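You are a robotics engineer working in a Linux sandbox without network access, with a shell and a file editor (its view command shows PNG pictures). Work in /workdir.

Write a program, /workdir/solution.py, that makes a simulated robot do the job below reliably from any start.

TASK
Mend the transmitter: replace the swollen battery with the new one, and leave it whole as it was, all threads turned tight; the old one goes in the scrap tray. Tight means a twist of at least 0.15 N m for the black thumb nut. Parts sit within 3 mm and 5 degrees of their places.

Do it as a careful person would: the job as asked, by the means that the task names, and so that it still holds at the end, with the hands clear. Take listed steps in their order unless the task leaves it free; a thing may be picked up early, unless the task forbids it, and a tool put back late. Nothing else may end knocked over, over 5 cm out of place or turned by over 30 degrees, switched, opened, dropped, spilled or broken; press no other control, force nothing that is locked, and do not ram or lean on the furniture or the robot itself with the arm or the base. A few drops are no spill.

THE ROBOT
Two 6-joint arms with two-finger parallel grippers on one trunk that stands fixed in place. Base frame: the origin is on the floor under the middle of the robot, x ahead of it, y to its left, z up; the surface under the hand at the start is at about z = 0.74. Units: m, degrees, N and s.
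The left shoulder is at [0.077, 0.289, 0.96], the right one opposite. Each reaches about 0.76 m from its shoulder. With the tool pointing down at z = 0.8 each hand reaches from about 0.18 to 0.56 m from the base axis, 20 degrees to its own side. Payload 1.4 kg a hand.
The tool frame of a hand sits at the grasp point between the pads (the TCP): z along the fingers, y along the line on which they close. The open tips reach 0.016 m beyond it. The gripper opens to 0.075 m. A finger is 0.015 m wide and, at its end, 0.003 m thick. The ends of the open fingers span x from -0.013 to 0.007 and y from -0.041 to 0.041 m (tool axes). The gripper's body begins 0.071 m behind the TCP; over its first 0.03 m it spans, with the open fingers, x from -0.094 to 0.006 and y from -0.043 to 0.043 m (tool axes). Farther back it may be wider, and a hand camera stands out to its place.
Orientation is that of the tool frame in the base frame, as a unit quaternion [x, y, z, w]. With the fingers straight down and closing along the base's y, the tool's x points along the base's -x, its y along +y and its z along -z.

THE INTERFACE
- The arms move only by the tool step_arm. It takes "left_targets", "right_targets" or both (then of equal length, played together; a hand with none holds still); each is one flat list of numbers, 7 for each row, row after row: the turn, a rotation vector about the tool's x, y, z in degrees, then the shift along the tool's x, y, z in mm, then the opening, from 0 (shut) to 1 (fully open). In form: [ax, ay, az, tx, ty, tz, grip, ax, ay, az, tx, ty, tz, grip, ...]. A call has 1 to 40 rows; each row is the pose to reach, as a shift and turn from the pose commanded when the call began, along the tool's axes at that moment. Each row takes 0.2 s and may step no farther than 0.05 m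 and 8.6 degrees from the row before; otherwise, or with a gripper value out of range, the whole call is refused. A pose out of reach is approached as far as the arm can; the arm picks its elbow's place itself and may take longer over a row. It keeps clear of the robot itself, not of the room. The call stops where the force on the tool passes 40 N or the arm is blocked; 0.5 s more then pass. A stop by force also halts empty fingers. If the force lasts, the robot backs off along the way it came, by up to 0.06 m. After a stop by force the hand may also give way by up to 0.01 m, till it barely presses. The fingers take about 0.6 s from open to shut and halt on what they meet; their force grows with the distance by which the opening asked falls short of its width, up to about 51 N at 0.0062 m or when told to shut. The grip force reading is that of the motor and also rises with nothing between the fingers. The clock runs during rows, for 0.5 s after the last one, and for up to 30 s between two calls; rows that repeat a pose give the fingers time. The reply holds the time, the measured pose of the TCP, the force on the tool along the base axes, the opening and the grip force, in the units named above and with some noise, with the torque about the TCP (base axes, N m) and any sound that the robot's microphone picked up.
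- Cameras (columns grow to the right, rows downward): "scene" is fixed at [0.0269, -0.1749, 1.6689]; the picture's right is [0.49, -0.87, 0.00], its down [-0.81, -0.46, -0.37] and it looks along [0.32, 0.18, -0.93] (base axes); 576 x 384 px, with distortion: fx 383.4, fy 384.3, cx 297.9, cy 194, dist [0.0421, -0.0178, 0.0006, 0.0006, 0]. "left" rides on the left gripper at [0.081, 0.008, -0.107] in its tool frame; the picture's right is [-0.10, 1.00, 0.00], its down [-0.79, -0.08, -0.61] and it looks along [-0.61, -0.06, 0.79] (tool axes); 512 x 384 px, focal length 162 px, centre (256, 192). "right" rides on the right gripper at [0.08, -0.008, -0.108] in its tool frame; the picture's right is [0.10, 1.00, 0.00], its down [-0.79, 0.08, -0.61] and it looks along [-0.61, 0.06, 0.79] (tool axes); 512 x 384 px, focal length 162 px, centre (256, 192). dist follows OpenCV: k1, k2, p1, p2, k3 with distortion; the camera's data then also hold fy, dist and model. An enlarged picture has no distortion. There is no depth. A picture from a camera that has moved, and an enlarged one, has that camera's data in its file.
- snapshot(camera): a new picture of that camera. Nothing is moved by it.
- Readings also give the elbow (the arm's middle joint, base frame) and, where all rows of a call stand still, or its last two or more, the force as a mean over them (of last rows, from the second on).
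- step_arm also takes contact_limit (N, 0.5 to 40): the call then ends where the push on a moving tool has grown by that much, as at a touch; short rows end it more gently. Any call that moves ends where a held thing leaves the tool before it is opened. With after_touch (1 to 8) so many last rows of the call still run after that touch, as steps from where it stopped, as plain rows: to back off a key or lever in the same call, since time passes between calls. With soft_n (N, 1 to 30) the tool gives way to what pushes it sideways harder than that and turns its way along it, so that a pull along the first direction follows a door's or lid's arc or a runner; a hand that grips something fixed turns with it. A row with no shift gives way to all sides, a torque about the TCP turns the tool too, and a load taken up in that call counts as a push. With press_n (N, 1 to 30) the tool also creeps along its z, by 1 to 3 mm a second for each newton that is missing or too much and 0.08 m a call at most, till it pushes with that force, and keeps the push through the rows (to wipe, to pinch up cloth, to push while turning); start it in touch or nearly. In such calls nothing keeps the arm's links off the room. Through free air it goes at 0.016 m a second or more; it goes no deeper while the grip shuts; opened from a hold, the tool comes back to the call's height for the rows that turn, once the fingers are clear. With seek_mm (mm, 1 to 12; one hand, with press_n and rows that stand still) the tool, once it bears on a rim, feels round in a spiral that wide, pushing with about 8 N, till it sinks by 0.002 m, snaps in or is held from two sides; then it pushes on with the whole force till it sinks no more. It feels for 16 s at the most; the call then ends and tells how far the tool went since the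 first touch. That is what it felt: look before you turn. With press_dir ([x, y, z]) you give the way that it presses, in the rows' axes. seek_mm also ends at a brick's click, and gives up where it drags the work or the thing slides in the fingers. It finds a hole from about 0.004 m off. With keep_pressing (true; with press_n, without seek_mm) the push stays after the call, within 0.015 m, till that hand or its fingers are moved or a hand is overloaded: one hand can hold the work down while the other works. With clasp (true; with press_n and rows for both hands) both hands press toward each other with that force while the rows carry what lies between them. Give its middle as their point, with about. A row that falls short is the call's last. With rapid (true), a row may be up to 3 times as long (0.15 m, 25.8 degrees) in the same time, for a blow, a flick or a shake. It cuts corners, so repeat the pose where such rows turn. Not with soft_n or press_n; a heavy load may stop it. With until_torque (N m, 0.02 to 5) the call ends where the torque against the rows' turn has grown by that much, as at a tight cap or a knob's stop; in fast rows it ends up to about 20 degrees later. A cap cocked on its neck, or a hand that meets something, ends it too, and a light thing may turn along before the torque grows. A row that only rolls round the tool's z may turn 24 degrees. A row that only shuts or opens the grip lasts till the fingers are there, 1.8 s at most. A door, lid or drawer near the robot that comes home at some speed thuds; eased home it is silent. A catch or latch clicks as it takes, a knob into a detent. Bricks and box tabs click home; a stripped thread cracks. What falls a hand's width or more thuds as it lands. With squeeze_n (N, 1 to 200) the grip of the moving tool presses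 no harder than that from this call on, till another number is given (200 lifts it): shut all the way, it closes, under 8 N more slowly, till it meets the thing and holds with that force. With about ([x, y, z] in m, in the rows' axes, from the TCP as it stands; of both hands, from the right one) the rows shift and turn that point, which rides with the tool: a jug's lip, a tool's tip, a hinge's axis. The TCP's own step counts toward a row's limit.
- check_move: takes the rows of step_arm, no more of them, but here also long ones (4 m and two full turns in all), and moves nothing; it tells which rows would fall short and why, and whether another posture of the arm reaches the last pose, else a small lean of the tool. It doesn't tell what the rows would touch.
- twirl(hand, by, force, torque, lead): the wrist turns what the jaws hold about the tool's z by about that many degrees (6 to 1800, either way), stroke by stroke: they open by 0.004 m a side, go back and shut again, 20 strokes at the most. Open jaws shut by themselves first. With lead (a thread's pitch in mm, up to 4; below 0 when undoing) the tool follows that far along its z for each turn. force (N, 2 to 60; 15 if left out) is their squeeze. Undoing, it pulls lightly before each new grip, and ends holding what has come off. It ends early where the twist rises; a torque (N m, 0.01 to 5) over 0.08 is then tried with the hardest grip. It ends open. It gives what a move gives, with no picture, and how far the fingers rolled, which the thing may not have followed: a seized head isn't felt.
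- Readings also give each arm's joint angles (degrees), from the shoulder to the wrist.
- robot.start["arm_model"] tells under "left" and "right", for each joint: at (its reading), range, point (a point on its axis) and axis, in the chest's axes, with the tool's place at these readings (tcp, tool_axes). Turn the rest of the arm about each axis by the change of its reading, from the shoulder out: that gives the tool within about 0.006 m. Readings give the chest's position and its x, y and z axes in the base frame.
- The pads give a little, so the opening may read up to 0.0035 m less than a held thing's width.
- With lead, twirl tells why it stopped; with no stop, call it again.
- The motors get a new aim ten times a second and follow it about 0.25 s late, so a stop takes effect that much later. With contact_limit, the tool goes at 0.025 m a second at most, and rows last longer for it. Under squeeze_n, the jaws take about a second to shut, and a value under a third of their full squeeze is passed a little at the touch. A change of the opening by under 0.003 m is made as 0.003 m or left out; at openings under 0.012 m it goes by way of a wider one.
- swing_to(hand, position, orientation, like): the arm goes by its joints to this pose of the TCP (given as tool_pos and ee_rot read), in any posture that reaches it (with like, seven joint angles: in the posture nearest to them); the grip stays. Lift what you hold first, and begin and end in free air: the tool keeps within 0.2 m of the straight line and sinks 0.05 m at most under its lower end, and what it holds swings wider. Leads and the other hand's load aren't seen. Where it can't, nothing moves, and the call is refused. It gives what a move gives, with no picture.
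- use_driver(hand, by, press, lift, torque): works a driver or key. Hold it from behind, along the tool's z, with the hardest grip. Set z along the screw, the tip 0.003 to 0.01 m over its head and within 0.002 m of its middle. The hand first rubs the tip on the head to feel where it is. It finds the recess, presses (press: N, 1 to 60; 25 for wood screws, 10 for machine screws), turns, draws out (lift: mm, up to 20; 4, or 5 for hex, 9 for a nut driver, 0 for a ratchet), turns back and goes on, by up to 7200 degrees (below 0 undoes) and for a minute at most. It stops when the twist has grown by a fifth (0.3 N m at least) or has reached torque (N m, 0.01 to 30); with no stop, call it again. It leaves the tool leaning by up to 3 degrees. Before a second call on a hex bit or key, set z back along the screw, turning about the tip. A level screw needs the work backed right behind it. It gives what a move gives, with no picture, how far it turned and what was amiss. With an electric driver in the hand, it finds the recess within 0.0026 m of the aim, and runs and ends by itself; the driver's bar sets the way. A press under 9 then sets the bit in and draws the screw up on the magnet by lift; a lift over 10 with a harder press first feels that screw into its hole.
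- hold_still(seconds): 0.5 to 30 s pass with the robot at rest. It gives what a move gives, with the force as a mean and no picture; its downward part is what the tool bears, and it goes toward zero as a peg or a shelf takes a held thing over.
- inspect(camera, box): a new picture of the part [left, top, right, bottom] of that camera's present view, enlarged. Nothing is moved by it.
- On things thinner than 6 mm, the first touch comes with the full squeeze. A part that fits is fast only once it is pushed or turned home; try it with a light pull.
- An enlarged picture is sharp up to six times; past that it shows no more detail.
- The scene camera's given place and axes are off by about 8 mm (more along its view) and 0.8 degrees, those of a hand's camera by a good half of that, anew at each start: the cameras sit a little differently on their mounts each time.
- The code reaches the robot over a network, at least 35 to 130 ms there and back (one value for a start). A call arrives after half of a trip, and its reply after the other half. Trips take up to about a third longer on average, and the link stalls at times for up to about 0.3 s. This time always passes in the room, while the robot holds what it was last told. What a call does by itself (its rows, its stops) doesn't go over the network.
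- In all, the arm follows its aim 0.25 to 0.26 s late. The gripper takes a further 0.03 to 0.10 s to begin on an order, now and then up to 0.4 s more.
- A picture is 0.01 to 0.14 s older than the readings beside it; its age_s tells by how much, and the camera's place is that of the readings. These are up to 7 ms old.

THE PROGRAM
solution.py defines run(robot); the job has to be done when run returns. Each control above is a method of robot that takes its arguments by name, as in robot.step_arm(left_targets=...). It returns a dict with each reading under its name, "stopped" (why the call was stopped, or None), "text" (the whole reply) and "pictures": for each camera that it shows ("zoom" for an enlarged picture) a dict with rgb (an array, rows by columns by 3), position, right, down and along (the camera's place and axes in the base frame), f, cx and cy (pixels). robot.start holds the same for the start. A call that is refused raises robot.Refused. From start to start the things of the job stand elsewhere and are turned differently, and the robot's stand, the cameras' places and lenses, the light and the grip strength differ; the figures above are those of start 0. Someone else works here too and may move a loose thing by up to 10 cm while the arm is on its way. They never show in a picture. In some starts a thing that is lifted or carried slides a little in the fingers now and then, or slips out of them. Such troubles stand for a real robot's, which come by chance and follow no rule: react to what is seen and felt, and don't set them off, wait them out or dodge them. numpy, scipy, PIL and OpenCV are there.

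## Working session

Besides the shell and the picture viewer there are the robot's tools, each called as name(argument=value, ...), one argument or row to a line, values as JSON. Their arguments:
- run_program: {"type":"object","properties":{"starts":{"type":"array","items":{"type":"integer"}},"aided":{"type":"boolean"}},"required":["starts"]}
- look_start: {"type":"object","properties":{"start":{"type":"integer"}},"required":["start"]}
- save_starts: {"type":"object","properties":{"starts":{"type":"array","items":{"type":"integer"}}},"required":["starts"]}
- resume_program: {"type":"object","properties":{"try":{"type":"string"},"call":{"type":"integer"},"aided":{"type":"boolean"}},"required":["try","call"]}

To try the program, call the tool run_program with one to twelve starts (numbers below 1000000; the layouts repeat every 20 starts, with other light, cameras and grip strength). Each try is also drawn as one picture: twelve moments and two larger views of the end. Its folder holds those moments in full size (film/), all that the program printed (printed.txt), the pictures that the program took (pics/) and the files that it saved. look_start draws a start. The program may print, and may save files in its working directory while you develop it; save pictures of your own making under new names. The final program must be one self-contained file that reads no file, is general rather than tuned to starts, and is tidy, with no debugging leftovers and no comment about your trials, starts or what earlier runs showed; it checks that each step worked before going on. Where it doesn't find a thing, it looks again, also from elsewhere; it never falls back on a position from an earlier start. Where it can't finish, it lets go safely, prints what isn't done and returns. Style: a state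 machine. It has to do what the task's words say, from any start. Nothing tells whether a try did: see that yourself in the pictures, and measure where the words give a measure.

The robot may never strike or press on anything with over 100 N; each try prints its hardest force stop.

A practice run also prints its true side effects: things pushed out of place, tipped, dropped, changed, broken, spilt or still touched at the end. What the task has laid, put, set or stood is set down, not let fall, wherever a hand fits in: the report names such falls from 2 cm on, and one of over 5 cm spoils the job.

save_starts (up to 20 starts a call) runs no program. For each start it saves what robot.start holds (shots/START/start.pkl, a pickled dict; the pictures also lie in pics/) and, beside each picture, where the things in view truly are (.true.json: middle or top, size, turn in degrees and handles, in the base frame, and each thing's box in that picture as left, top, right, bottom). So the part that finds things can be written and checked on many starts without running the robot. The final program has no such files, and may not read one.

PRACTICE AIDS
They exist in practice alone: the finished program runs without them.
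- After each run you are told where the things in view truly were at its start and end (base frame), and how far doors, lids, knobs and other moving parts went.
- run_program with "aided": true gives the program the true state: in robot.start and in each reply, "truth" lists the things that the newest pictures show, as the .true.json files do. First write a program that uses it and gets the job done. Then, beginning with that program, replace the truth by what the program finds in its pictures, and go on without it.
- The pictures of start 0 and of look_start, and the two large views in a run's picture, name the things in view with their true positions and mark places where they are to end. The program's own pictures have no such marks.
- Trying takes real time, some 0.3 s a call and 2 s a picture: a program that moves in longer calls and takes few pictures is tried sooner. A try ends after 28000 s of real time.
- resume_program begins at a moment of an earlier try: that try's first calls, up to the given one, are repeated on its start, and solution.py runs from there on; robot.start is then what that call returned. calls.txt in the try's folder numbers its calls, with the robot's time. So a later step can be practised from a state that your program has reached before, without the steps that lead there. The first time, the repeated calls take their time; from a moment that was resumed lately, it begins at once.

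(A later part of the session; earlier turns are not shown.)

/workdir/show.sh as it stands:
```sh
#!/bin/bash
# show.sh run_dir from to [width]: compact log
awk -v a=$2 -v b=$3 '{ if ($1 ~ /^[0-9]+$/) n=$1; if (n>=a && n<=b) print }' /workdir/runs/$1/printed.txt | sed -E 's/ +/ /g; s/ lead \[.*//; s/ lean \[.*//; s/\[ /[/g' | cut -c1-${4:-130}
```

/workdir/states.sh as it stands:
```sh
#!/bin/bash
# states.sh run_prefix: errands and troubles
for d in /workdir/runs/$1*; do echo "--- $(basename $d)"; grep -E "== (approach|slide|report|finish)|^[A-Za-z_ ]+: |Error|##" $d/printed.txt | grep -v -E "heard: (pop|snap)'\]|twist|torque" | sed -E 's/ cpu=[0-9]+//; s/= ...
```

run_program(
  starts=[18,8,0,13,1,6,14,19],
  aided=true,
)

```text
start 18: the program ran to its end; ended at 641 s after 563 calls; force stops 0; side effects: rc face is still touched; picture: runs/023_start18/film.png
truly, at the start (base frame, m): transmitter housing middle [0.39, 0.302, 0.766], turned -117.0 degrees; screen board middle [0.357, 0.32, 0.774], turned -117.0 degrees; orange key pad middle [0.329, 0.334, 0.776], turned -117.0 degrees; white face plate middle [0.357, 0.32, 0.785], turned -117.0 degrees; new battery middle [0.23, 0.106, 0.749], turned -70.0 degrees; black thumb nut middle [0.35, 0.393, 0.786], turned -117.0 degrees; black thumb nut middle [0.293, 0.283, 0.786], turned -117.0 degrees; blue stick knob middle [0.398, 0.364, 0.79], turned -117.0 degrees; blue stick knob middle [0.345, 0.261, 0.79], turned -117.0 degrees; scrap top [0.285, -0.12, 0.744], turned -90.0 degrees; scrap tray middle [0.285, -0.12, 0.754], turned -90.0 degrees; leaflet middle [0.664, 0.169, 0.873], turned -90.0 degrees
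truly, at the end (base frame, m): transmitter housing middle [0.381, 0.309, 0.766], turned -114.0 degrees; screen board middle [0.347, 0.325, 0.774], turned -114.0 degrees; orange key pad middle [0.318, 0.338, 0.776], turned -114.0 degrees; white face plate middle [0.347, 0.325, 0.793], turned -114.0 degrees; black thumb nut middle [0.401, 0.121, 0.747], turned -89.0 degrees; black thumb nut middle [0.476, 0.143, 0.747], turned -171.0 degrees; blue stick knob middle [0.299, 0.178, 0.749], turned -151.0 degrees; blue stick knob middle [0.36, 0.16, 0.749], turned -120.0 degrees; swollen battery middle [0.285, -0.12, 0.753], turned 151.0 degrees; scrap top [0.286, -0.121, 0.744], turned -90.0 degrees; scrap tray middle [0.286, -0.121, 0.754], turned -90.0 degrees; leaflet middle [0.664, 0.169, 0.873], turned -90.0 degrees
 557     . l t639 [340.5 328.2 814.2 y154.6 t20.0] F [-1.5 -1.2 -0.9] Mz 0.02 w15.4 lead [-0.09  0.4  -0.54 -0.88  0.11  0.01]
 558     . l t640 [340.5 328.3 813.0 y154.6 t19.8] F [-1.1 -0.7 -0.7] Mz 0.0 w15.4 lead [-0.08  0.5  -0.54 -0.71  0.08  0.02]
 559     . l t640 [340.3 328.3 811.5 y154.8 t19.6] F [-2.5 -0.8 -0.5] Mz -0.01 w15.4 lead [-0.16  0.38 -0.3  -0.83  0.19  0.  ]
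 560    fit face plate q=1.00 d [ 0.1 -0.  -4.9] [-2.1  0.1 -0.1] at [346.9 324.9 782.5 y-115.4 t2.7] lean [-0.1 -1.4 -0. ] lift 2.5
 561    fit track q=0.46 d [ 0.1 -0.2  0.1] [-0.  -0.   0.1] at [347.7 324.8 740.1 y-115.2 t0.0] lean [-0.1 -1.4 -0. ] lift 2.5
 562    fit transmitter q=0.00 d [0. 0. 0.] [0. 0. 0.] at [347.9 324.8 740.0 y-115.2 t0.0] lean [-0.1 -1.4 -0. ] lift 2.5
 563    fit transmitter q=0.26 d [-8.6  2.3 18.4] [-10.4  -4.   -7.9] at [353.6 331.7 758.4 y-122.8 t11.2] lean [-0.1 -1.4 -0. ] lift 2.5
insert: the transmitter is not where it was
 563 == recover t=640 cpu=18 face plate seat
STOPPED

start 8: the program ran to its end; ended at 652 s after 584 calls; force stops 0; side effects: rc face is still touched; picture: runs/023_start8/film.png
truly, at the start (base frame, m): transmitter housing middle [0.453, 0.177, 0.766], turned -84.0 degrees; screen board middle [0.416, 0.173, 0.774], turned -84.0 degrees; orange key pad middle [0.384, 0.17, 0.776], turned -84.0 degrees; white face plate middle [0.416, 0.173, 0.785], turned -84.0 degrees; new battery middle [0.454, -0.202, 0.749], turned 85.0 degrees; black thumb nut middle [0.37, 0.23, 0.786], turned -84.0 degrees; black thumb nut middle [0.383, 0.107, 0.786], turned -84.0 degrees; blue stick knob middle [0.426, 0.232, 0.79], turned -84.0 degrees; blue stick knob middle [0.438, 0.117, 0.79], turned -84.0 degrees; scrap top [0.37, -0.061, 0.744], turned -73.0 degrees; scrap tray middle [0.37, -0.061, 0.754], turned -73.0 degrees; leaflet middle [0.721, 0.185, 0.873], turned -94.0 degrees
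truly, at the end (base frame, m): transmitter housing middle [0.447, 0.178, 0.766], turned -83.0 degrees; screen board middle [0.409, 0.174, 0.774], turned -83.0 degrees; orange key pad middle [0.378, 0.17, 0.776], turned -83.0 degrees; white face plate middle [0.41, 0.174, 0.786], turned -84.0 degrees; black thumb nut middle [0.399, 0.497, 0.747], turned 51.0 degrees; black thumb nut middle [0.558, 0.338, 0.747], turned 33.0 degrees; blue stick knob middle [0.297, 0.277, 0.749], turned -60.0 degrees; swollen battery middle [0.367, -0.059, 0.753], turned -47.0 degrees; scrap top [0.368, -0.059, 0.744], turned -73.0 degrees; scrap tray middle [0.368, -0.059, 0.754], turned -73.0 degrees; leaflet middle [0.721, 0.185, 0.873], turned -94.0 degrees
]
 578     . l t649 [401.9 170.9 803.9 y-171.0 t19.7] F [0.2 0.1 0.8] Mz 0.02 w15.5 lead [-0.11  0.19  0.53 -0.65  0.56 -0.31]
 579     . l t650 [402.1 170.9 800.6 y-171.0 t19.7] F [ 0.5 -0.2 -0.1] Mz 0.02 w15.5 lead [-0.12  0.12  0.59 -0.64  0.56 -0.3 ]
 580     . l t651 [402.2 171.3 798.7 y-170.9 t19.9] F [ 0.6 -0.2 -0.1] Mz 0.03 w15.5 lead [-0.12  0.38  0.59 -0.83  0.4  -0.39]
 581     . l t652 [402.5 171.5 798.1 y-171.0 t20.0] F [-1.2 -0.1  3.6] Mz 0.08 w15.5 lead [-0.13  0.76  0.67 -1.16  0.36 -0.25]
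 582    fit track q=0.18 d [-4.7 -4.2 -0.2] [  0.   -0.  -13.7] at [404.5 176.5 739.8 y-94.5 t0.0] lean [1.5 0.1 0. ] lift 0.5
 583    fit transmitter q=0.25 d [  2.8 -23.4  -0. ] [-5.8 10.5  4.8] at [386.8 166.1 740.0 y-76.6 t12.0] lean [1.5 0.1 0. ] lift 0.5
 584    fit transmitter q=0.36 d [-4.3 16.1  5. ] [-8.1 -4.1 -8.1] at [424.7 179.3 745.0 y-88.6 t9.1] lean [1.5 0.1 0. ] lift 0.5
insert: the transmitter is not where it was
 584 == recover t=652 cpu=17 face plate seat
STOPPED

start 0: the program ran to its end; ended at 639 s after 539 calls; force stops 0; side effects: rc face is still touched; picture: runs/023_start0/film.png
truly, at the start (base frame, m): transmitter housing middle [0.392, 0.073, 0.766], turned -52.0 degrees; screen board middle [0.362, 0.05, 0.774], turned -52.0 degrees; orange key pad middle [0.337, 0.03, 0.776], turned -52.0 degrees; white face plate middle [0.362, 0.05, 0.785], turned -52.0 degrees; new battery middle [0.463, -0.201, 0.749], turned 60.0 degrees; black thumb nut middle [0.293, 0.074, 0.786], turned -52.0 degrees; black thumb nut middle [0.369, -0.024, 0.786], turned -52.0 degrees; blue stick knob middle [0.339, 0.105, 0.79], turned -52.0 degrees; blue stick knob middle [0.411, 0.014, 0.79], turned -52.0 degrees; scrap top [0.285, -0.22, 0.744], turned -90.0 degrees; scrap tray middle [0.285, -0.22, 0.754], turned -90.0 degrees; leaflet middle [0.682, 0.009, 0.873], turned -95.0 degrees
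truly, at the end (base frame, m): transmitter housing middle [0.387, 0.072, 0.766], turned -55.0 degrees; screen board middle [0.355, 0.05, 0.774], turned -54.0 degrees; orange key pad middle [0.329, 0.032, 0.776], turned -54.0 degrees; white face plate middle [0.356, 0.051, 0.786], turned -55.0 degrees; black thumb nut middle [0.439, 0.408, 0.747], turned 78.0 degrees; black thumb nut middle [0.336, 0.428, 0.747], turned 105.0 degrees; blue stick knob middle [0.478, 0.346, 0.749], turned 4.0 degrees; blue stick knob middle [0.295, 0.382, 0.749], turned 38.0 degrees; swollen battery middle [0.291, -0.22, 0.753], turned -13.0 degrees; scrap top [0.288, -0.221, 0.744], turned -90.0 degrees; scrap tray middle [0.288, -0.221, 0.754], turned -90.0 degrees; leaflet middle [0.682, 0.009, 0.873], turned -95.0 degrees
. l t636 [352.2 56.9 805.3 y-147.2 t19.5] F [-0.9  2.   0.3] Mz -0.03 w15.6 lead [-0.3   0.47 -0.14  0.12  0.76  0.53]
 534     . l t637 [352.3 56.3 801.1 y-147.2 t19.5] F [ 0.5 -0.2 -0.7] Mz -0.01 w15.6 lead [-0.23  0.03  0.42 -0.41  0.73  0.42]
 535     . l t638 [352.6 56.5 798.9 y-147.2 t19.6] F [-1.1  0.2  1.8] Mz 0.03 w15.6 lead [-0.24  0.56  0.41 -0.47  0.63  0.44]
 536     . l t638 [352.5 56.4 798.9 y-147.2 t19.6] F [-1.1  0.2  3.5] Mz 0.03 w15.6 lead [-0.22  0.9   0.62 -1.02  0.63  0.41]
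 537    fit track q=0.08 d [-5.9 -8.3  0.1] [  0.   -0.  -16.9] at [349.2 61.7 740.1 y-73.7 t0.0] lean [ 0.8 -5.  -0. ] lift 2.3
 538    fit transmitter q=0.15 d [ -8.9 -27.1  11.1] [-6.9 18.3  8. ] at [331.8 53.9 751.1 y-49.7 t19.5] lean [ 0.8 -5.  -0. ] lift 2.3
 539    fit transmitter q=0.36 d [-7.8 10.9  8.8] [ -9.8  -4.3 -10. ] at [364.2 73.8 748.8 y-66.5 t10.7] lean [ 0.8 -5.  -0. ] lift 2.3
insert: the transmitter is not where it was
 539 == recover t=638 cpu=19 face plate seat
STOPPED

start 13: the program ran to its end; ended at 568 s after 474 calls; force stops 0; side effects: rc face is still touched; picture: runs/023_start13/film.png
truly, at the start (base frame, m): transmitter housing middle [0.368, 0.163, 0.766], turned -96.0 degrees; screen board middle [0.33, 0.167, 0.774], turned -96.0 degrees; orange key pad middle [0.299, 0.171, 0.776], turned -96.0 degrees; white face plate middle [0.33, 0.167, 0.785], turned -96.0 degrees; new battery middle [0.48, -0.013, 0.749], turned -156.0 degrees; black thumb nut middle [0.297, 0.233, 0.786], turned -96.0 degrees; black thumb nut middle [0.284, 0.11, 0.786], turned -96.0 degrees; blue stick knob middle [0.352, 0.223, 0.79], turned -96.0 degrees; blue stick knob middle [0.34, 0.108, 0.79], turned -96.0 degrees; scrap top [0.268, -0.049, 0.744], turned -91.0 degrees; scrap tray middle [0.268, -0.049, 0.754], turned -91.0 degrees; leaflet middle [0.688, -0.045, 0.873], turned -82.0 degrees
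truly, at the end (base frame, m): transmitter housing middle [0.365, 0.166, 0.766], turned -97.0 degrees; screen board middle [0.328, 0.17, 0.774], turned -97.0 degrees; orange key pad middle [0.296, 0.174, 0.776], turned -97.0 degrees; white face plate middle [0.325, 0.17, 0.804], turned -97.0 degrees; black thumb nut middle [0.329, 0.503, 0.747], turned -122.0 degrees; black thumb nut middle [0.515, 0.136, 0.747], turned 7.0 degrees; blue stick knob middle [0.52, 0.251, 0.749], turned -95.0 degrees; blue stick knob middle [0.516, 0.188, 0.749], turned -93.0 degrees; swollen battery middle [0.269, -0.046, 0.753], turned -155.0 degrees; scrap top [0.271, -0.047, 0.744], turned -91.0 degrees; scrap tray middle [0.271, -0.047, 0.754], turned -91.0 degrees; leaflet middle [0.688, -0.045, 0.873], turned -82.0 degrees
15.6 lead [ 0.18 -1.66 -0.34  0.19 -0.42  0.74]
 469    fit face plate q=1.00 d [-0. -0.  0.] [ 0.1 -0.   0. ] at [324.3 171.3 799.7 y-93.8 t0.6] lean [ 5.5 -4.1  0. ] lift 6.6
 470    fit track q=0.88 d [-1.9 -1.8  0.8] [-0.   0.   0.2] at [325.8 174.6 740.8 y-93.5 t0.0] lean [ 5.5 -4.1  0. ] lift 6.6
 470 align [3.4 -1.3 24.9 y-0.3 t0.6] miss [ 1.4 -6.3  1.5 -6.1] h [7.  7.6]
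 471     . l t568 [316.7 176.2 816.5 y176.2 t19.6] F [-0.7 -0.7 -0.5] Mz 0.0 w15.6 lead [ 0.58 -0.06 -0.79  0.57  0.15 -0.01]
 472    fit track q=0.47 d [-2.3  0.4 -0. ] [-0.   0.   0.3] at [326.3 176.8 740.0 y-93.3 t0.0] lean [ 5.5 -4.1  0. ] lift 5.8
 473    fit transmitter q=0.41 d [-1.   1.4 14.4] [10.6  0.8  0.6] at [327.2 175.5 754.4 y-92.9 t10.6] lean [ 5.5 -4.1  0. ] lift 5.8
 474    fit transmitter q=0.41 d [-1.5  8.   7. ] [14.4  3.5  1.3] at [333.9 175.6 747.0 y-91.8 t14.8] lean [ 5.5 -4.1  0. ] lift 5.8
insert: the transmitter is not where it was
 474 == recover t=568 cpu=19 face plate seat
STOPPED

start 1: the program ran to its end; ended at 29 s after 20 calls; force stops 0; side effects: none; picture: runs/023_start1/film.png
truly, at the start (base frame, m): transmitter housing middle [0.367, 0.253, 0.766], turned -129.0 degrees; screen board middle [0.338, 0.276, 0.774], turned -129.0 degrees; orange key pad middle [0.313, 0.296, 0.776], turned -129.0 degrees; white face plate middle [0.338, 0.276, 0.785], turned -129.0 degrees; new battery middle [0.474, -0.048, 0.749], turned 171.0 degrees; black thumb nut middle [0.346, 0.35, 0.786], turned -129.0 degrees; black thumb nut middle [0.268, 0.253, 0.786], turned -129.0 degrees; blue stick knob middle [0.387, 0.311, 0.79], turned -129.0 degrees; blue stick knob middle [0.314, 0.221, 0.79], turned -129.0 degrees; scrap top [0.335, -0.22, 0.744], turned -90.0 degrees; scrap tray middle [0.335, -0.22, 0.754], turned -90.0 degrees
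truly, at the end (base frame, m): transmitter housing middle [0.367, 0.253, 0.766], turned -129.0 degrees; screen board middle [0.338, 0.276, 0.774], turned -129.0 degrees; orange key pad middle [0.313, 0.296, 0.776], turned -129.0 degrees; white face plate middle [0.338, 0.276, 0.785], turned -129.0 degrees; new battery middle [0.474, -0.048, 0.749], turned 171.0 degrees; black thumb nut middle [0.346, 0.35, 0.786], turned -129.0 degrees; black thumb nut middle [0.268, 0.253, 0.786], turned -129.0 degrees; blue stick knob middle [0.387, 0.311, 0.79], turned -129.0 degrees; blue stick knob middle [0.314, 0.221, 0.79], turned -129.0 degrees; scrap top [0.335, -0.22, 0.744], turned -90.0 degrees; scrap tray middle [0.335, -0.22, 0.754], turned -90.0 degrees
42.5 1091.6 748.7 y-119.6 t2.1] lean [-1.7 -0.2  0. ] lift -0.0
  15    fit transmitter q=0.22 d [-23.   34.5 -10.4] [   4.6   -5.8 -110.6] at [490.4 1187.0 707.2 y-110.7 t6.3] lean [-1.7 -0.2  0. ] lift -0.0
  16     . l t25 [351.0 374.9 1019.0 y-164.8 t9.6] F [-1.3 -0.5 -1.8] Mz -0.04 w75.0 lead [-0.06  0.22 -0.22  0.13  0.96  0.02]
  18    fit transmitter q=1.00 d [ 25.8 -20.   -0.2] [  -0.     0.  -130.2] at [334.4 276.4 739.8 y-130.2 t0.0] lean [-1.7 -0.2  0. ] lift -0.0
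  19    fit new battery q=0.86 d [  3.2 -11.7  -2.7] [  0.5  -0.1 170. ] at [463.6 -53.1 737.3 y170.0 t0.3] lean [-1.7 -0.2 -0. ] lift 0.1
  20  ## step_arm ['left hand out of reach, approached as far as the arm can: row 9 (row 9: the arm would meet the other arm; short by 0.012 m and 2.0 degrees)']
  20     . l t29 [338.0 183.8 1023.6 y157.0 t11.2] F [ 1.3 -1.2  1.4] Mz -0.02 w75.0 lead [-2.83  0.05  0.54  0.07  1.04  0.22]
prepare: the left arm was stopped: out of reach
  20 == recover t=29 cpu=8  None
STOPPED

start 6: the program ran to its end; ended at 63 s after 52 calls; force stops 0; side effects: none; picture: runs/023_start6/film.png
truly, at the start (base frame, m): transmitter housing middle [0.53, 0.115, 0.766], turned -121.0 degrees; screen board middle [0.498, 0.134, 0.774], turned -121.0 degrees; orange key pad middle [0.471, 0.15, 0.776], turned -121.0 degrees; white face plate middle [0.498, 0.134, 0.785], turned -121.0 degrees; new battery middle [0.557, -0.089, 0.749], turned -59.0 degrees; black thumb nut middle [0.495, 0.208, 0.786], turned -121.0 degrees; black thumb nut middle [0.432, 0.101, 0.786], turned -121.0 degrees; blue stick knob middle [0.542, 0.176, 0.79], turned -121.0 degrees; blue stick knob middle [0.482, 0.076, 0.79], turned -121.0 degrees; scrap top [0.435, -0.22, 0.744], turned -90.0 degrees; scrap tray middle [0.435, -0.22, 0.754], turned -90.0 degrees
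truly, at the end (base frame, m): transmitter housing middle [0.53, 0.115, 0.766], turned -121.0 degrees; screen board middle [0.498, 0.134, 0.774], turned -121.0 degrees; orange key pad middle [0.471, 0.15, 0.776], turned -121.0 degrees; white face plate middle [0.498, 0.134, 0.785], turned -121.0 degrees; new battery middle [0.557, -0.089, 0.749], turned -59.0 degrees; black thumb nut middle [0.495, 0.208, 0.786], turned -121.0 degrees; black thumb nut middle [0.432, 0.101, 0.786], turned -121.0 degrees; blue stick knob middle [0.542, 0.176, 0.79], turned -121.0 degrees; blue stick knob middle [0.482, 0.076, 0.79], turned -121.0 degrees; scrap top [0.435, -0.22, 0.744], turned -90.0 degrees; scrap tray middle [0.435, -0.22, 0.754], turned -90.0 degrees
91.7] at [433.9 -218.3 731.3 y91.7 t0.9] lean [0.3 0.3 0. ] lift -0.2
  47    fit new battery q=0.76 d [ 35.   29.3 -29.8] [  5.2  -4.9 -59.2] at [569.9 -67.8 710.2 y-59.4 t6.8] lean [0.3 0.3 0. ] lift -0.2
  48     . r t58 [332.0 -173.5 1020.2 y-154.7 t10.1] F [1.5 1.  0.2] Mz -0.01 w74.9 lead [ 0.19 -0.59  0.46  0.42 -0.21  0.15]
  50    fit transmitter q=0.97 d [ 29.2 -12.9   0.2] [   0.     0.1 -119.4] at [491.3 138.2 740.2 y-119.4 t0.1] lean [0.3 0.3 0. ] lift -0.2
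  51    fit new battery q=0.82 d [ 19.3   9.7 -10.8] [  1.9  -1.7 -57.6] at [564.5 -80.0 729.2 y-57.7 t2.5] lean [ 0.3  0.3 -0. ] lift -0.1
  51 FOUND transmitter [491.2 138.0 740.0 y-119.4 t0.0]
  51 FOUND scrap tray [433.9 -218.3 731.3 y91.7 t0.9]
  51 FOUND new battery [564.5 -80.0 729.2 y-57.7 t2.5]
  52     . r t63 [268.1 -395.8 960.5 y155.1 t9.8] F [ 1.4 -1.1 -0.1] Mz 0.0 w74.9 lead [-0.66 -0.66  0.59 -0.68  0.57 -0.02]
prepare: the left arm cannot reach [489. 139. 871.]
  52 == recover t=63 cpu=10  None
STOPPED

start 14: the program ran to its end; ended at 65 s after 50 calls; force stops 0; side effects: none; picture: runs/023_start14/film.png
truly, at the start (base frame, m): transmitter housing middle [0.512, 0.282, 0.766], turned -137.0 degrees; screen board middle [0.486, 0.31, 0.774], turned -137.0 degrees; orange key pad middle [0.465, 0.333, 0.776], turned -137.0 degrees; white face plate middle [0.486, 0.31, 0.785], turned -137.0 degrees; new battery middle [0.651, 0.025, 0.749], turned 104.0 degrees; black thumb nut middle [0.504, 0.381, 0.786], turned -137.0 degrees; black thumb nut middle [0.414, 0.296, 0.786], turned -137.0 degrees; blue stick knob middle [0.54, 0.338, 0.79], turned -137.0 degrees; blue stick knob middle [0.455, 0.258, 0.79], turned -137.0 degrees; scrap top [0.447, -0.002, 0.744], turned 110.0 degrees; scrap tray middle [0.447, -0.002, 0.754], turned 110.0 degrees
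truly, at the end (base frame, m): transmitter housing middle [0.512, 0.282, 0.766], turned -137.0 degrees; screen board middle [0.486, 0.31, 0.774], turned -137.0 degrees; orange key pad middle [0.465, 0.333, 0.776], turned -137.0 degrees; white face plate middle [0.486, 0.31, 0.785], turned -137.0 degrees; new battery middle [0.651, 0.025, 0.749], turned 104.0 degrees; black thumb nut middle [0.504, 0.381, 0.786], turned -137.0 degrees; black thumb nut middle [0.414, 0.296, 0.786], turned -137.0 degrees; blue stick knob middle [0.54, 0.338, 0.79], turned -137.0 degrees; blue stick knob middle [0.455, 0.258, 0.79], turned -137.0 degrees; scrap top [0.447, -0.002, 0.744], turned 110.0 degrees
 0.5] Mz 0.02 w75.0 lead [-0.04 -0.33  0.42 -0.43 -0.22  0.06]
  42 calibrate right 1.00
  43     . r t55 [231.9 -544.7 1020.0 y124.5 t9.8] F [-1.2  2.7 -0.8] Mz -0.03 w75.0 lead [-0.27  0.73 -0.57  0.21  0.36  0.14]
  45     . r t58 [350.9 -377.6 1017.6 y165.2 t10.1] F [-1.9  0.9 -1.2] Mz 0.01 w75.0 lead [ 0.36  0.61 -0.99  0.3  -0.18  0.1 ]
  47     . r t61 [332.9 -173.7 1019.1 y-155.4 t9.5] F [-1.1  0.2  0.2] Mz 0.03 w75.0 lead [ 0.35  0.01 -0.   -0.01 -0.21 -0.15]
  49    fit transmitter q=0.93 d [ 20.1 -21.8  -0.9] [  -0.1   -0.  -139.5] at [507.7 300.9 739.1 y-139.5 t0.1] lean [-2.  -0.3 -0. ] lift -0.4
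  49 FOUND transmitter [508.1 301.3 740.0 y-139.5 t0.0]
  49 FOUND scrap tray [445.3 -18.0 732.7 y105.5 t1.3]
  49 FOUND new battery [624.3 5.6 739.6 y98.9 t0.7]
  50     . r t65 [268.6 -397.8 961.2 y155.3 t10.3] F [ 2.2 -0.3  0.5] Mz 0.0 w75.0 lead [-0.26 -0.43  0.57 -0.37  0.42  0.16]
prepare: the left arm cannot reach [521. 301. 871.]
  50 == recover t=65 cpu=11  None
STOPPED

start 19: the program ran to its end; ended at 577 s after 450 calls; force stops 0; side effects: rc face is still touched; picture: runs/023_start19/film.png
truly, at the start (base frame, m): transmitter housing middle [0.539, 0.083, 0.766], turned -28.0 degrees; screen board middle [0.522, 0.05, 0.774], turned -28.0 degrees; orange key pad middle [0.507, 0.022, 0.776], turned -28.0 degrees; white face plate middle [0.522, 0.05, 0.785], turned -28.0 degrees; new battery middle [0.51, -0.129, 0.749], turned -68.0 degrees; black thumb nut middle [0.448, 0.044, 0.786], turned -28.0 degrees; black thumb nut middle [0.558, -0.014, 0.786], turned -28.0 degrees; blue stick knob middle [0.478, 0.092, 0.79], turned -28.0 degrees; blue stick knob middle [0.581, 0.037, 0.79], turned -28.0 degrees; scrap top [0.435, -0.27, 0.744], turned -90.0 degrees; scrap tray middle [0.435, -0.27, 0.754], turned -90.0 degrees
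truly, at the end (base frame, m): transmitter housing middle [0.446, 0.16, 0.766], turned -72.0 degrees; screen board middle [0.409, 0.149, 0.774], turned -72.0 degrees; orange key pad middle [0.379, 0.139, 0.776], turned -72.0 degrees; white face plate middle [0.43, 0.388, 0.752], turned 2.0 degrees; black thumb nut middle [0.373, 0.282, 0.747], turned 10.0 degrees; black thumb nut middle [0.556, 0.321, 0.747], turned 28.0 degrees; blue stick knob middle [0.327, 0.282, 0.749], turned -95.0 degrees; blue stick knob middle [0.399, 0.506, 0.749], turned -29.0 degrees; swollen battery middle [0.443, -0.272, 0.753], turned -121.0 degrees; scrap top [0.435, -0.27, 0.744], turned -90.0 degrees; scrap tray middle [0.435, -0.27, 0.754], turned -90.0 degrees; leaflet middle [0.805, 0.193, 0.873], turned -94.0 degrees
.79  0.33]
 444     . l t571 [413.7 369.9 777.5 y-90.8 t19.4] F [-4.1 -3.2 15.2] Mz -0.06 w29.5 lead [ 1.17  4.19 -0.09 -4.34  1.16  0.47]
 445     . l t572 [415.4 371.7 777.4 y-90.1 t19.1] F [-2.1 -3.1 13. ] Mz -0.06 w29.5 lead [ 0.82  4.11 -0.04 -4.16  1.62  0.52]
 446     . l t573 [415.4 371.8 777.3 y-90.0 t19.1] F [-4.1 -4.3 13.9] Mz 0.0 w29.5 lead [ 0.83  4.13 -0.04 -4.12  1.59  0.36]
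 447     . l t574 [422.3 373.7 777.9 y-88.9 t19.5] F [ 2.1 -1.6  6.3] Mz -0.05 w0.0 lead [ 0.6   2.09 -0.16  0.62  0.74 -0.  ]
 448     . l t575 [422.3 373.7 777.9 y-88.9 t19.5] F [ 1.5 -1.9  5.6] Mz -0.02 w0.0 lead [ 0.6   2.09 -0.16  0.62  0.74 -0.  ]
 449     . l t576 [422.3 373.7 777.9 y-88.9 t19.5] F [ 1.6 -1.4  5.6] Mz -0.05 w0.0 lead [ 0.6   2.09 -0.16  0.62  0.74 -0.  ]
 450     . l t577 [422.3 373.7 777.9 y-88.9 t19.5] F [ 1.9 -1.8  5.5] Mz -0.03 w0.0 lead [ 0.6   2.09 -0.16  0.62  0.74 -0.  ]
pick: the fingers have missed the face plate
 450 == recover t=577 cpu=16 face plate seat
STOPPED
```

```bash
cd /workdir && ./states.sh 023 150; grep -c RESYNC runs/023*/printed.txt
```

```text
--- 023_start0
 25 t=38 knob table; 48 t=64 knob table; 78 t=105 nut table; 158 t=227 nut table; 240 t=360 plate table; 260 t=387 board table; 281 t=411 swollen tray; 306 t=442 new table; 323 t=465 new seat; 384 t=515 board seat; 429 t=552 plate seat;
   insert: the transmitter is not where it was
 478 t=598 plate seat;
   insert: the transmitter is not where it was

--- 023_start1

    9 ## step_arm ['left hand out of reach, approached as far as the arm can: row 9 (row 9: the arm would meet the other arm; short by 0.013 m and 2.0 de

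   prepare: the left arm was stopped: out of reach

    20 ## step_arm ['left hand out of reach, approached as far as the arm can: row 9 (row 9: the arm would meet the other arm; short by 0.012 m and 2.0 d

   prepare: the left arm was stopped: out of reach

--- 023_start13
 25 t=37 knob table; 50 t=63 knob table; 74 t=87 nut table; 151 t=211 nut table; 231 t=337 plate table; 249 t=362 board table; 274 t=391 swollen tray; 296 t=415 new seat;
    337 ## step_arm ["left hand out of reach, approached as far as the arm can: row 2 (row 2: the arm would meet the robot's body; short by 0.014 m and 3

    340 ## step_arm ["left hand out of reach, approached as far as the arm can: row 1 (row 1: the arm would meet the robot's body; short by 0.012 m and 2

    343 ## step_arm ["left hand out of reach, approached as far as the arm can: row 1 (row 1: the arm would meet the robot's body; short by 0.019 m and 3
 349 t=456 new seat; 361 t=470 board seat; 423 t=512 plate seat;
   insert: the transmitter is not where it was
 455 t=550 plate seat;
   insert: the transmitter is not where it was

--- 023_start14

   prepare: the left arm cannot reach [522. 301. 871.]

   prepare: the left arm cannot reach [521. 301. 871.]

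--- 023_start18
 25 t=35 knob table; 47 t=59 knob table; 69 t=81 nut table; 169 t=232 nut table; 260 t=377 plate table; 276 t=400 board table; 297 t=428 swollen tray; 322 t=458 new seat; 387 t=503 board seat; 453 t=554 plate seat;
   insert: the transmitter is not where it was
 523 t=611 plate seat;
   insert: the transmitter is not where it was

--- 023_start19

    28 == slide t=36 None
 45 t=57 knob table; 75 t=92 knob table; 103 t=122 nut table; 177 t=236 nut table; 258 t=365 plate table; 280 t=393 board table; 302 t=424 swollen tray;
   approach: the left arm cannot reach [268. 397. 960.]
 306 t=433 swollen tray; 331 t=464 new seat; 383 t=503 board seat; 433 t=556 plate seat;
   pick: the fingers have missed the plate

--- 023_start6

   prepare: the left arm cannot reach [489. 139. 871.]

   prepare: the left arm cannot reach [489. 139. 871.]

--- 023_start8
 25 t=34 knob table; 48 t=59 knob table; 72 t=85 nut table; 154 t=211 nut table; 238 t=346 plate table; 255 t=370 board table; 277 t=397 swollen tray; 303 t=424 new table; 321 t=452 new seat; 407 t=516 board seat; 454 t=553 plate seat;
   insert: the transmitter is not where it was
 522 t=610 plate seat;
   insert: the transmitter is not where it was

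runs/023_start0/printed.txt:0
runs/023_start1/printed.txt:0
runs/023_start13/printed.txt:1
runs/023_start14/printed.txt:0
runs/023_start18/printed.txt:0
runs/023_start19/printed.txt:6
runs/023_start6/printed.txt:0
runs/023_start8/printed.txt:0
```

```bash
cd /workdir && ./show.sh 023_start19 296 308 200; grep RESYNC runs/023_start1[39]/printed.txt; awk '$1>=430 && $1<=446' runs/023_start19/printed.txt | sed -E 's/ +/ /g; s/\[ /[/g' | cut -c1-170
```

```text
 296 . l t419 [469.3 -14.0 789.7 y29.7 t1.9] F [0.6 -0.3 0.5] Mz 0.02 w45.4
 296 RESYNC [-0.2 0.6 -1.9 0.8 0.9 -0. ]
 297 fit screen board q=0.83 d [0. 0.1 -0.2] [0. 0.1 -0. ] at [494.0 0.3 770.4 y119.6 t0.7]
 297 == set_down t=419 cpu=13 screen board table
 298 . l t420 [474.2 -12.8 761.6 y30.0 t1.6] F [-3.6 2.5 0.8] Mz 0.03 w45.4
 299 . l t421 [475.8 -13.7 760.9 y30.0 t1.1] F [-1.5 -1.2 5. ] Mz -0.03 w45.4
 299 ground 2.10
 299 == release t=421 cpu=13 screen board table
 300 . l t422 [475.9 -13.3 760.6 y30.0 t1.2] F [-1.5 0.2 3.3] Mz 0.0 w58.3
 301 . l t424 [474.2 -12.3 781.4 y30.0 t1.5] F [-0.3 -0.2 -1.3] Mz 0.01 w58.3
 302 fit screen board q=0.85 d [-1. 0.2 1.2] [0.1 0.4 -0.8] at [501.1 -0.1 743.3 y119.1 t0.4]
 302 == plan t=424 cpu=13 screen board table
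 302 plan swollen battery tray 25.08 right [-0.0 -6.5 22.0 y-90.0 t24.0] tray
 302 == approach t=424 cpu=13 swollen battery tray
approach: the left arm cannot reach [268. 397. 960.]
 302 == recover t=424 cpu=13 swollen battery tray
 303 . l t425 [475.0 -13.6 778.5 y30.0 t1.5] F [1.1 -1. -0.2] Mz -0.01 w70.2
 304 . l t427 [474.0 -11.8 836.6 y30.0 t2.2] F [-4.5 3.1 -0.7] Mz -0.03 w70.2
 305 . l t433 [431.4 137.0 863.9 y155.6 t0.6] F [2.2 -0.8 -0.1] Mz -0.01 w70.2
 306 fit transmitter q=0.99 d [-1.7 1.7 -2.2] [-0. -0.1 0.4] at [410.5 149.1 737.8 y-72.4 t0.1]
 306 == plan t=433 cpu=13 swollen battery tray
 306 plan swollen battery tray 27.31 right [-0.0 -6.5 22.0 y-90.0 t24.0] tray
 306 == approach t=433 cpu=13 swollen battery tray
 307 . l t437 [272.7 397.7 956.4 y-155.5 t10.3] F [0.7 0.5 -0.2] Mz -0.04 w70.2
 307 RESYNC [0.7 -1.4 0.3 1.6 -0.6 0.3]
 308 . r t443 [386.6 143.2 803.1 y-162.4 t24.0] F [-3.6 -4.2 0. ] Mz 0.0 w51.8
runs/023_start13/printed.txt: 350 RESYNC [-0.2  0.6  0.6 -0.6  1.5 -0.3]
runs/023_start19/printed.txt:  27 RESYNC [-0.1  2.4 -3.7  2.2  0.2  0.2]
runs/023_start19/printed.txt:  76 RESYNC [ 0.1 -0.5  1.8 -1.7 -0.6  0.1]
runs/023_start19/printed.txt: 251 RESYNC [ 0.2  1.1 -2.   1.   0.1 -0.7]
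runs/023_start19/printed.txt: 296 RESYNC [-0.2  0.6 -1.9  0.8  0.9 -0. ]
runs/023_start19/printed.txt: 307 RESYNC [ 0.7 -1.4  0.3  1.6 -0.6  0.3]
runs/023_start19/printed.txt: 342 RESYNC [ 0.2  1.8 -1.9  0.8 -0.6 -0.3]
 430 . l t555 [433.4 156.4 785.4 y-165.1 t1.1] F [0.2 0.1 0.6] Mz -0.01 w58.0 lead [-0.04 1.81 -0.86 0.23 0.49 -0.43]
 431 . l t556 [433.3 156.0 816.7 y-165.2 t0.8] F [-0.4 0.3 -0.5] Mz -0.03 w58.0 lead [-0.06 0.05 -1.72 0.94 0.54 -0.28]
 432 fit transmitter q=1.00 d [-0.4 0.1 1.1] [0.1 -0.1 0.1] at [409.1 147.0 741.1 y-72.7 t0.2] lean [-0.9 -0.6 -0. ] lift 1.3
 433 fit screen board q=0.96 d [-0.3 -0.5 0. ] [-0.1 0.1 0.1] at [408.4 147.3 766.0 y-72.7 t0.2] lean [-0.9 -0.4 0. ] lift 0.2
 433 review [-0.3 -0.5 0.0 y0.1 t0.2]
 433 == plan t=556 cpu=16 screen board seat
 433 plan face plate seat 12.00 left [-0.0 -8.0 24.5 y-90.0 t20.0] seat
 433 == approach t=556 cpu=16 face plate seat
 434 . l t561 [418.0 355.7 805.6 y-89.7 t19.6] F [0.2 -0.2 0.5] Mz -0.04 w29.9 lead [0.3 0.94 0.11 -0.81 1. -0.51]
 435 fit face plate q=1.00 d [-0.6 2.7 -0.5] [0.7 0.1 0.2] at [420.4 384.3 739.5 y0.6 t0.7] lean [-0.9 -0.4 0. ] lift 0.2
 435 == pick t=561 cpu=16 face plate seat
 436 . l t562 [417.0 362.7 787.7 y-89.9 t19.6] F [0.5 -0.4 1.4] Mz 0.04 w29.9 lead [0.59 1.43 -0.53 -0.5 1.05 -1.04]
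 437 fit face plate q=1.00 d [-0.1 0.3 -0.3] [0.1 -0.1 -0.1] at [420.4 383.8 739.7 y0.5 t0.1] lean [-1.6 -0.5 0. ] lift 1.0
 438 . l t563 [419.3 365.8 787.4 y-89.8 t19.9] F [-0.8 -0.1 1. ] Mz 0.0 w29.9 lead [0.34 0.98 -1. -0.52 0.73 -1.07]
 439 . l t564 [421.2 367.4 792.1 y-89.3 t20.0] F [0.3 -0.1 -2.4] Mz -0.01 w29.9 lead [0.22 -0.26 -0.85 -0.76 0.72 -1.15]
 440 . l t566 [422.6 365.8 791.6 y-89.6 t20.2] F [0.8 0.2 0.4] Mz 0.03 w29.9 lead [0.07 1.75 -0.93 -0.39 0.6 -1.16]
 441 . l t567 [417.9 367.0 789.5 y-90.0 t19.9] F [-0.4 0. 0.1] Mz 0.03 w29.9 lead [0.03 1.67 -0.95 -0.01 0.78 -0.82]
 442 . l t568 [413.7 369.6 777.7 y-91.5 t19.8] F [-1.7 -1.7 14.6] Mz 0.02 w29.5 lead [0.95 3.73 0.29 -4.17 0.75 -0.56]
 443 . l t570 [413.6 369.5 777.7 y-91.4 t19.7] F [-3. -3.4 12.5] Mz -0.05 w29.5 lead [0.94 3.83 0.12 -4.03 0.79 0.33]
 444 . l t571 [413.7 369.9 777.5 y-90.8 t19.4] F [-4.1 -3.2 15.2] Mz -0.06 w29.5 lead [1.17 4.19 -0.09 -4.34 1.16 0.47]
 445 . l t572 [415.4 371.7 777.4 y-90.1 t19.1] F [-2.1 -3.1 13. ] Mz -0.06 w29.5 lead [0.82 4.11 -0.04 -4.16 1.62 0.52]
 446 . l t573 [415.4 371.8 777.3 y-90.0 t19.1] F [-4.1 -4.3 13.9] Mz 0.0 w29.5 lead [0.83 4.13 -0.04 -4.12 1.59 0.36]
```

```bash
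cd /workdir && for s in 0 8 13 18 19; do echo "--- $s"; grep -E "== (insert|press|release)|align|dipped|sunk|review" runs/023_start$s/printed.txt | awk '/== insert/{f=1} f' | awk '/align/{n++; last=$0; next} {if(n){print "   ["n" looks]", last; n=0} print}' | sed -E 's/ +/ /g; s/\[ /[/g; s/cpu=[0-9]+//' | grep -v -E "release.*(table|tray)" | cut -c1-150; done
```

```text
--- 0
 338 == insert t=488  new battery seat
 [11 looks] 361 align [-0.3 1.7 12.3 y0.0 t0.3] miss [0.2 -0.1 0.2 -0.2 0.3 -0.4 0.3 -0.3] h [4.3 4.4 4.4 4.2]
 371 dipped [-0.3 -0.4 4.1 y-0.1 t0.7] [-4.2 -4.1 -3.5 -3.7]
 375 sunk [0.2 -0.0 1.3 y0.2 t0.2]
 376 == press t=508  new battery seat
 382 == release t=512  new battery seat
 397 == insert t=535  screen board seat
 [7 looks] 412 align [1.5 0.9 10.8 y0.1 t0.3] miss [0.3 0.2 0.2 0.2] h [2.8 2.8]
 419 dipped [-0.4 -0.4 4.1 y0.1 t0.7] [-3.9 -3.8]
 424 sunk [-0.2 -0.4 0.1 y0.0 t0.2]
 425 == release t=549  screen board seat
 429 review [-0.4 -0.4 -0.1 y0.1 t0.2]
 440 == insert t=569  face plate seat
 [5 looks] 451 align [1.2 0.2 20.4 y0.0 t0.1] miss [-0.2 -0.2 0.3 0. ] h [2.5 2.3]
 458 dipped [-0.3 -0.1 12.5 y0.1 t0.9] [-4.4 -6.4]
 491 == insert t=613  face plate seat
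 [14 looks] 520 align [-0.1 -0.0 21.2 y-0.2 t0.4] miss [-2.1 -0.4 -1.6 -0.6] h [3.4 3.5]
 530 dipped [-0.4 0.4 13.9 y-0.1 t0.8] [-3.1 -4.4]
--- 8
 336 == insert t=480  new battery seat
 [6 looks] 349 align [1.0 2.0 11.6 y0.1 t0.4] miss [-0. 0.2 -0.1 0.1 0. -0. 0.1 0.1] h [3.8 3.8 3.5 3.5]
 358 dipped [0.6 2.0 7.4 y0.4 t0.3] [-0.6 -0.5 -0.7 -0.8]
 [2 looks] 364 align [0.5 1.9 11.3 y0.1 t0.3] miss [-0.4 0.2 -0.4 0.1 -0.4 0. -0.3 0.2] h [3.5 3.5 3.2 3.2]
 372 dipped [-0.5 -2.7 7.7 y0.1 t0.5] [-0.5 -0.5 -0.1 -0.1]
 [6 looks] 386 align [1.1 2.1 13.1 y0.1 t0.6] miss [-0.2 -0. -0.2 -0. -0.3 -0.3 -0.3 -0.2] h [5.3 5.1 4.9 5.1]
 396 dipped [-0.2 -0.4 3.8 y-0.0 t0.8] [-4.5 -4.5 -3.9 -3.9]
 401 sunk [-0.2 0.0 1.0 y0.1 t0.1]
 402 == press t=512  new battery seat
 405 == release t=514  new battery seat
 420 == insert t=535  screen board seat
 [6 looks] 433 align [1.3 2.4 12.7 y0.2 t0.5] miss [0.4 0. 0.2 0.3] h [4.5 4.8]
 444 dipped [0.4 -0.5 3.8 y0.2 t0.6] [-3.7 -4.7]
 449 sunk [-0.3 -0.5 0.1 y-0.1 t0.2]
 450 == release t=551  screen board seat
 454 review [-0.4 -0.5 -0.0 y-0.1 t0.2]
 471 == insert t=576  face plate seat
 [12 looks] 496 align [0.3 1.0 20.6 y0.3 t0.9] miss [0.1 -0.1 -0.3 -0.2] h [1.5 3.5]
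 504 dipped [0.0 -0.5 12.5 y0.4 t0.8] [-5.6 -4.6]
 537 == insert t=628  face plate seat
 [14 looks] 566 align [0.6 0.7 20.9 y-0.3 t0.3] miss [-0.3 -0.3 -0.3 -0.8] h [2.6 3.1]
 574 dipped [-0.0 -0.4 13.9 y0.1 t0.4] [-3.8 -4. ]
--- 13
 314 == insert t=438  new battery seat
 [4 looks] 323 align [0.4 1.7 10.1 y-0.1 t0.8] miss [-0.2 0. -0.2 0.1 -0.2 0.3 -0.2 0.2] h [2.5 2.3 1.7 1.9]
 331 dipped [0.1 -0.6 3.0 y-0.3 t0.1] [-5. -5. -5.1 -5.1]
 335 sunk [-0.1 0.2 1.4 y-0.1 t0.3]
 336 == press t=448  new battery seat
 345 == release t=453  new battery seat
 349 review [-0.3 0.2 1.4 y-0.1 t0.0]
 357 == press t=467  new battery seat
 360 == release t=469  new battery seat
 376 == insert t=489  screen board seat
 [14 looks] 405 align [0.2 2.7 10.8 y-0.2 t0.8] miss [-0.5 1.1 -0.3 0.9] h [2.1 3.5]
 414 dipped [-0.2 -0.5 2.6 y-0.2 t0.3] [-5.3 -5.4]
 418 sunk [0.1 -0.3 0.2 y-0.1 t0.2]
 419 == release t=509  screen board seat
 423 review [-0.5 -0.2 -0.1 y-0.0 t0.2]
 437 == insert t=532  face plate seat
 [1 looks] 440 align [2.7 -1.7 25.2 y-0.4 t0.5] miss [0.5 -6.9 0.8 -6.6] h [7.4 7.7]
 467 == insert t=565  face plate seat
--- 18
 334 == insert t=476  new battery seat
 [3 looks] 341 align [-0.7 1.1 8.9 y0.0 t0.3] miss [-0.4 0.4 -0.4 0.5 -0.4 0.5 -0.4 0.5] h [1.1 1. 0.8 0.8]
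 347 dipped [0.8 -3.0 7.0 y-0.1 t0.7] [-1.2 -1.3 -0.8 -0.7]
 [9 looks] 367 align [-0.8 1.4 10.3 y0.0 t0.5] miss [-0.1 -0.2 -0.1 -0.2 -0.1 -0.2 -0.1 -0.2] h [2.4 2.5 2.1 2. ]
 374 dipped [-0.0 -0.6 4.1 y0.1 t0.3] [-3.9 -4. -3.8 -3.8]
 378 sunk [-0.1 0.0 0.9 y0.1 t0.1]
 379 == press t=497  new battery seat
 385 == release t=501  new battery seat
 403 == insert t=528  screen board seat
 [14 looks] 432 align [-1.1 2.8 11.5 y0.1 t0.6] miss [0. 0.5 -0.2 0.6] h [3. 4.1]
 443 dipped [0.3 -0.5 2.1 y-0.0 t0.5] [-5.5 -6.4]
 448 sunk [-0.3 -0.6 0.2 y-0.0 t0.1]
 449 == release t=551  screen board seat
 453 review [-0.2 -0.5 0.1 y-0.0 t0.1]
 467 == insert t=574  face plate seat
 [14 looks] 496 align [-0.8 -1.5 20.5 y0.5 t0.3] miss [0.5 -3.5 0.7 -2.7] h [2.8 2.4]
 505 dipped [1.4 -0.4 12.6 y-0.1 t0.8] [-5.3 -4.5]
 535 == insert t=626  face plate seat
--- 19
 344 == insert t=480  new battery seat
 [11 looks] 367 align [-0.3 0.8 10.2 y-0.0 t0.1] miss [0.2 0.1 0.2 0.1 0.2 0.1 0.2 0. ] h [2.2 2.2 2.2 2.2]
 372 dipped [0.1 -0.1 1.5 y0.0 t0.4] [-6.6 -6.7 -6.4 -6.3]
 377 sunk [-0.3 0.6 1.3 y0.1 t0.4]
 378 == press t=498  new battery seat
 381 == release t=500  new battery seat
 402 == insert t=540  screen board seat
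 [6 looks] 415 align [0.4 1.1 10.0 y-0.1 t0.3] miss [-0.3 0.2 -0.1 0.3] h [1.7 2.2]
 423 dipped [-0.1 -0.5 3.5 y-0.2 t0.7] [-4. -5.]
 428 sunk [-0.2 -0.4 -0.1 y0.2 t0.4]
 429 == release t=554  screen board seat
 433 review [-0.3 -0.5 0.0 y0.1 t0.2]
```

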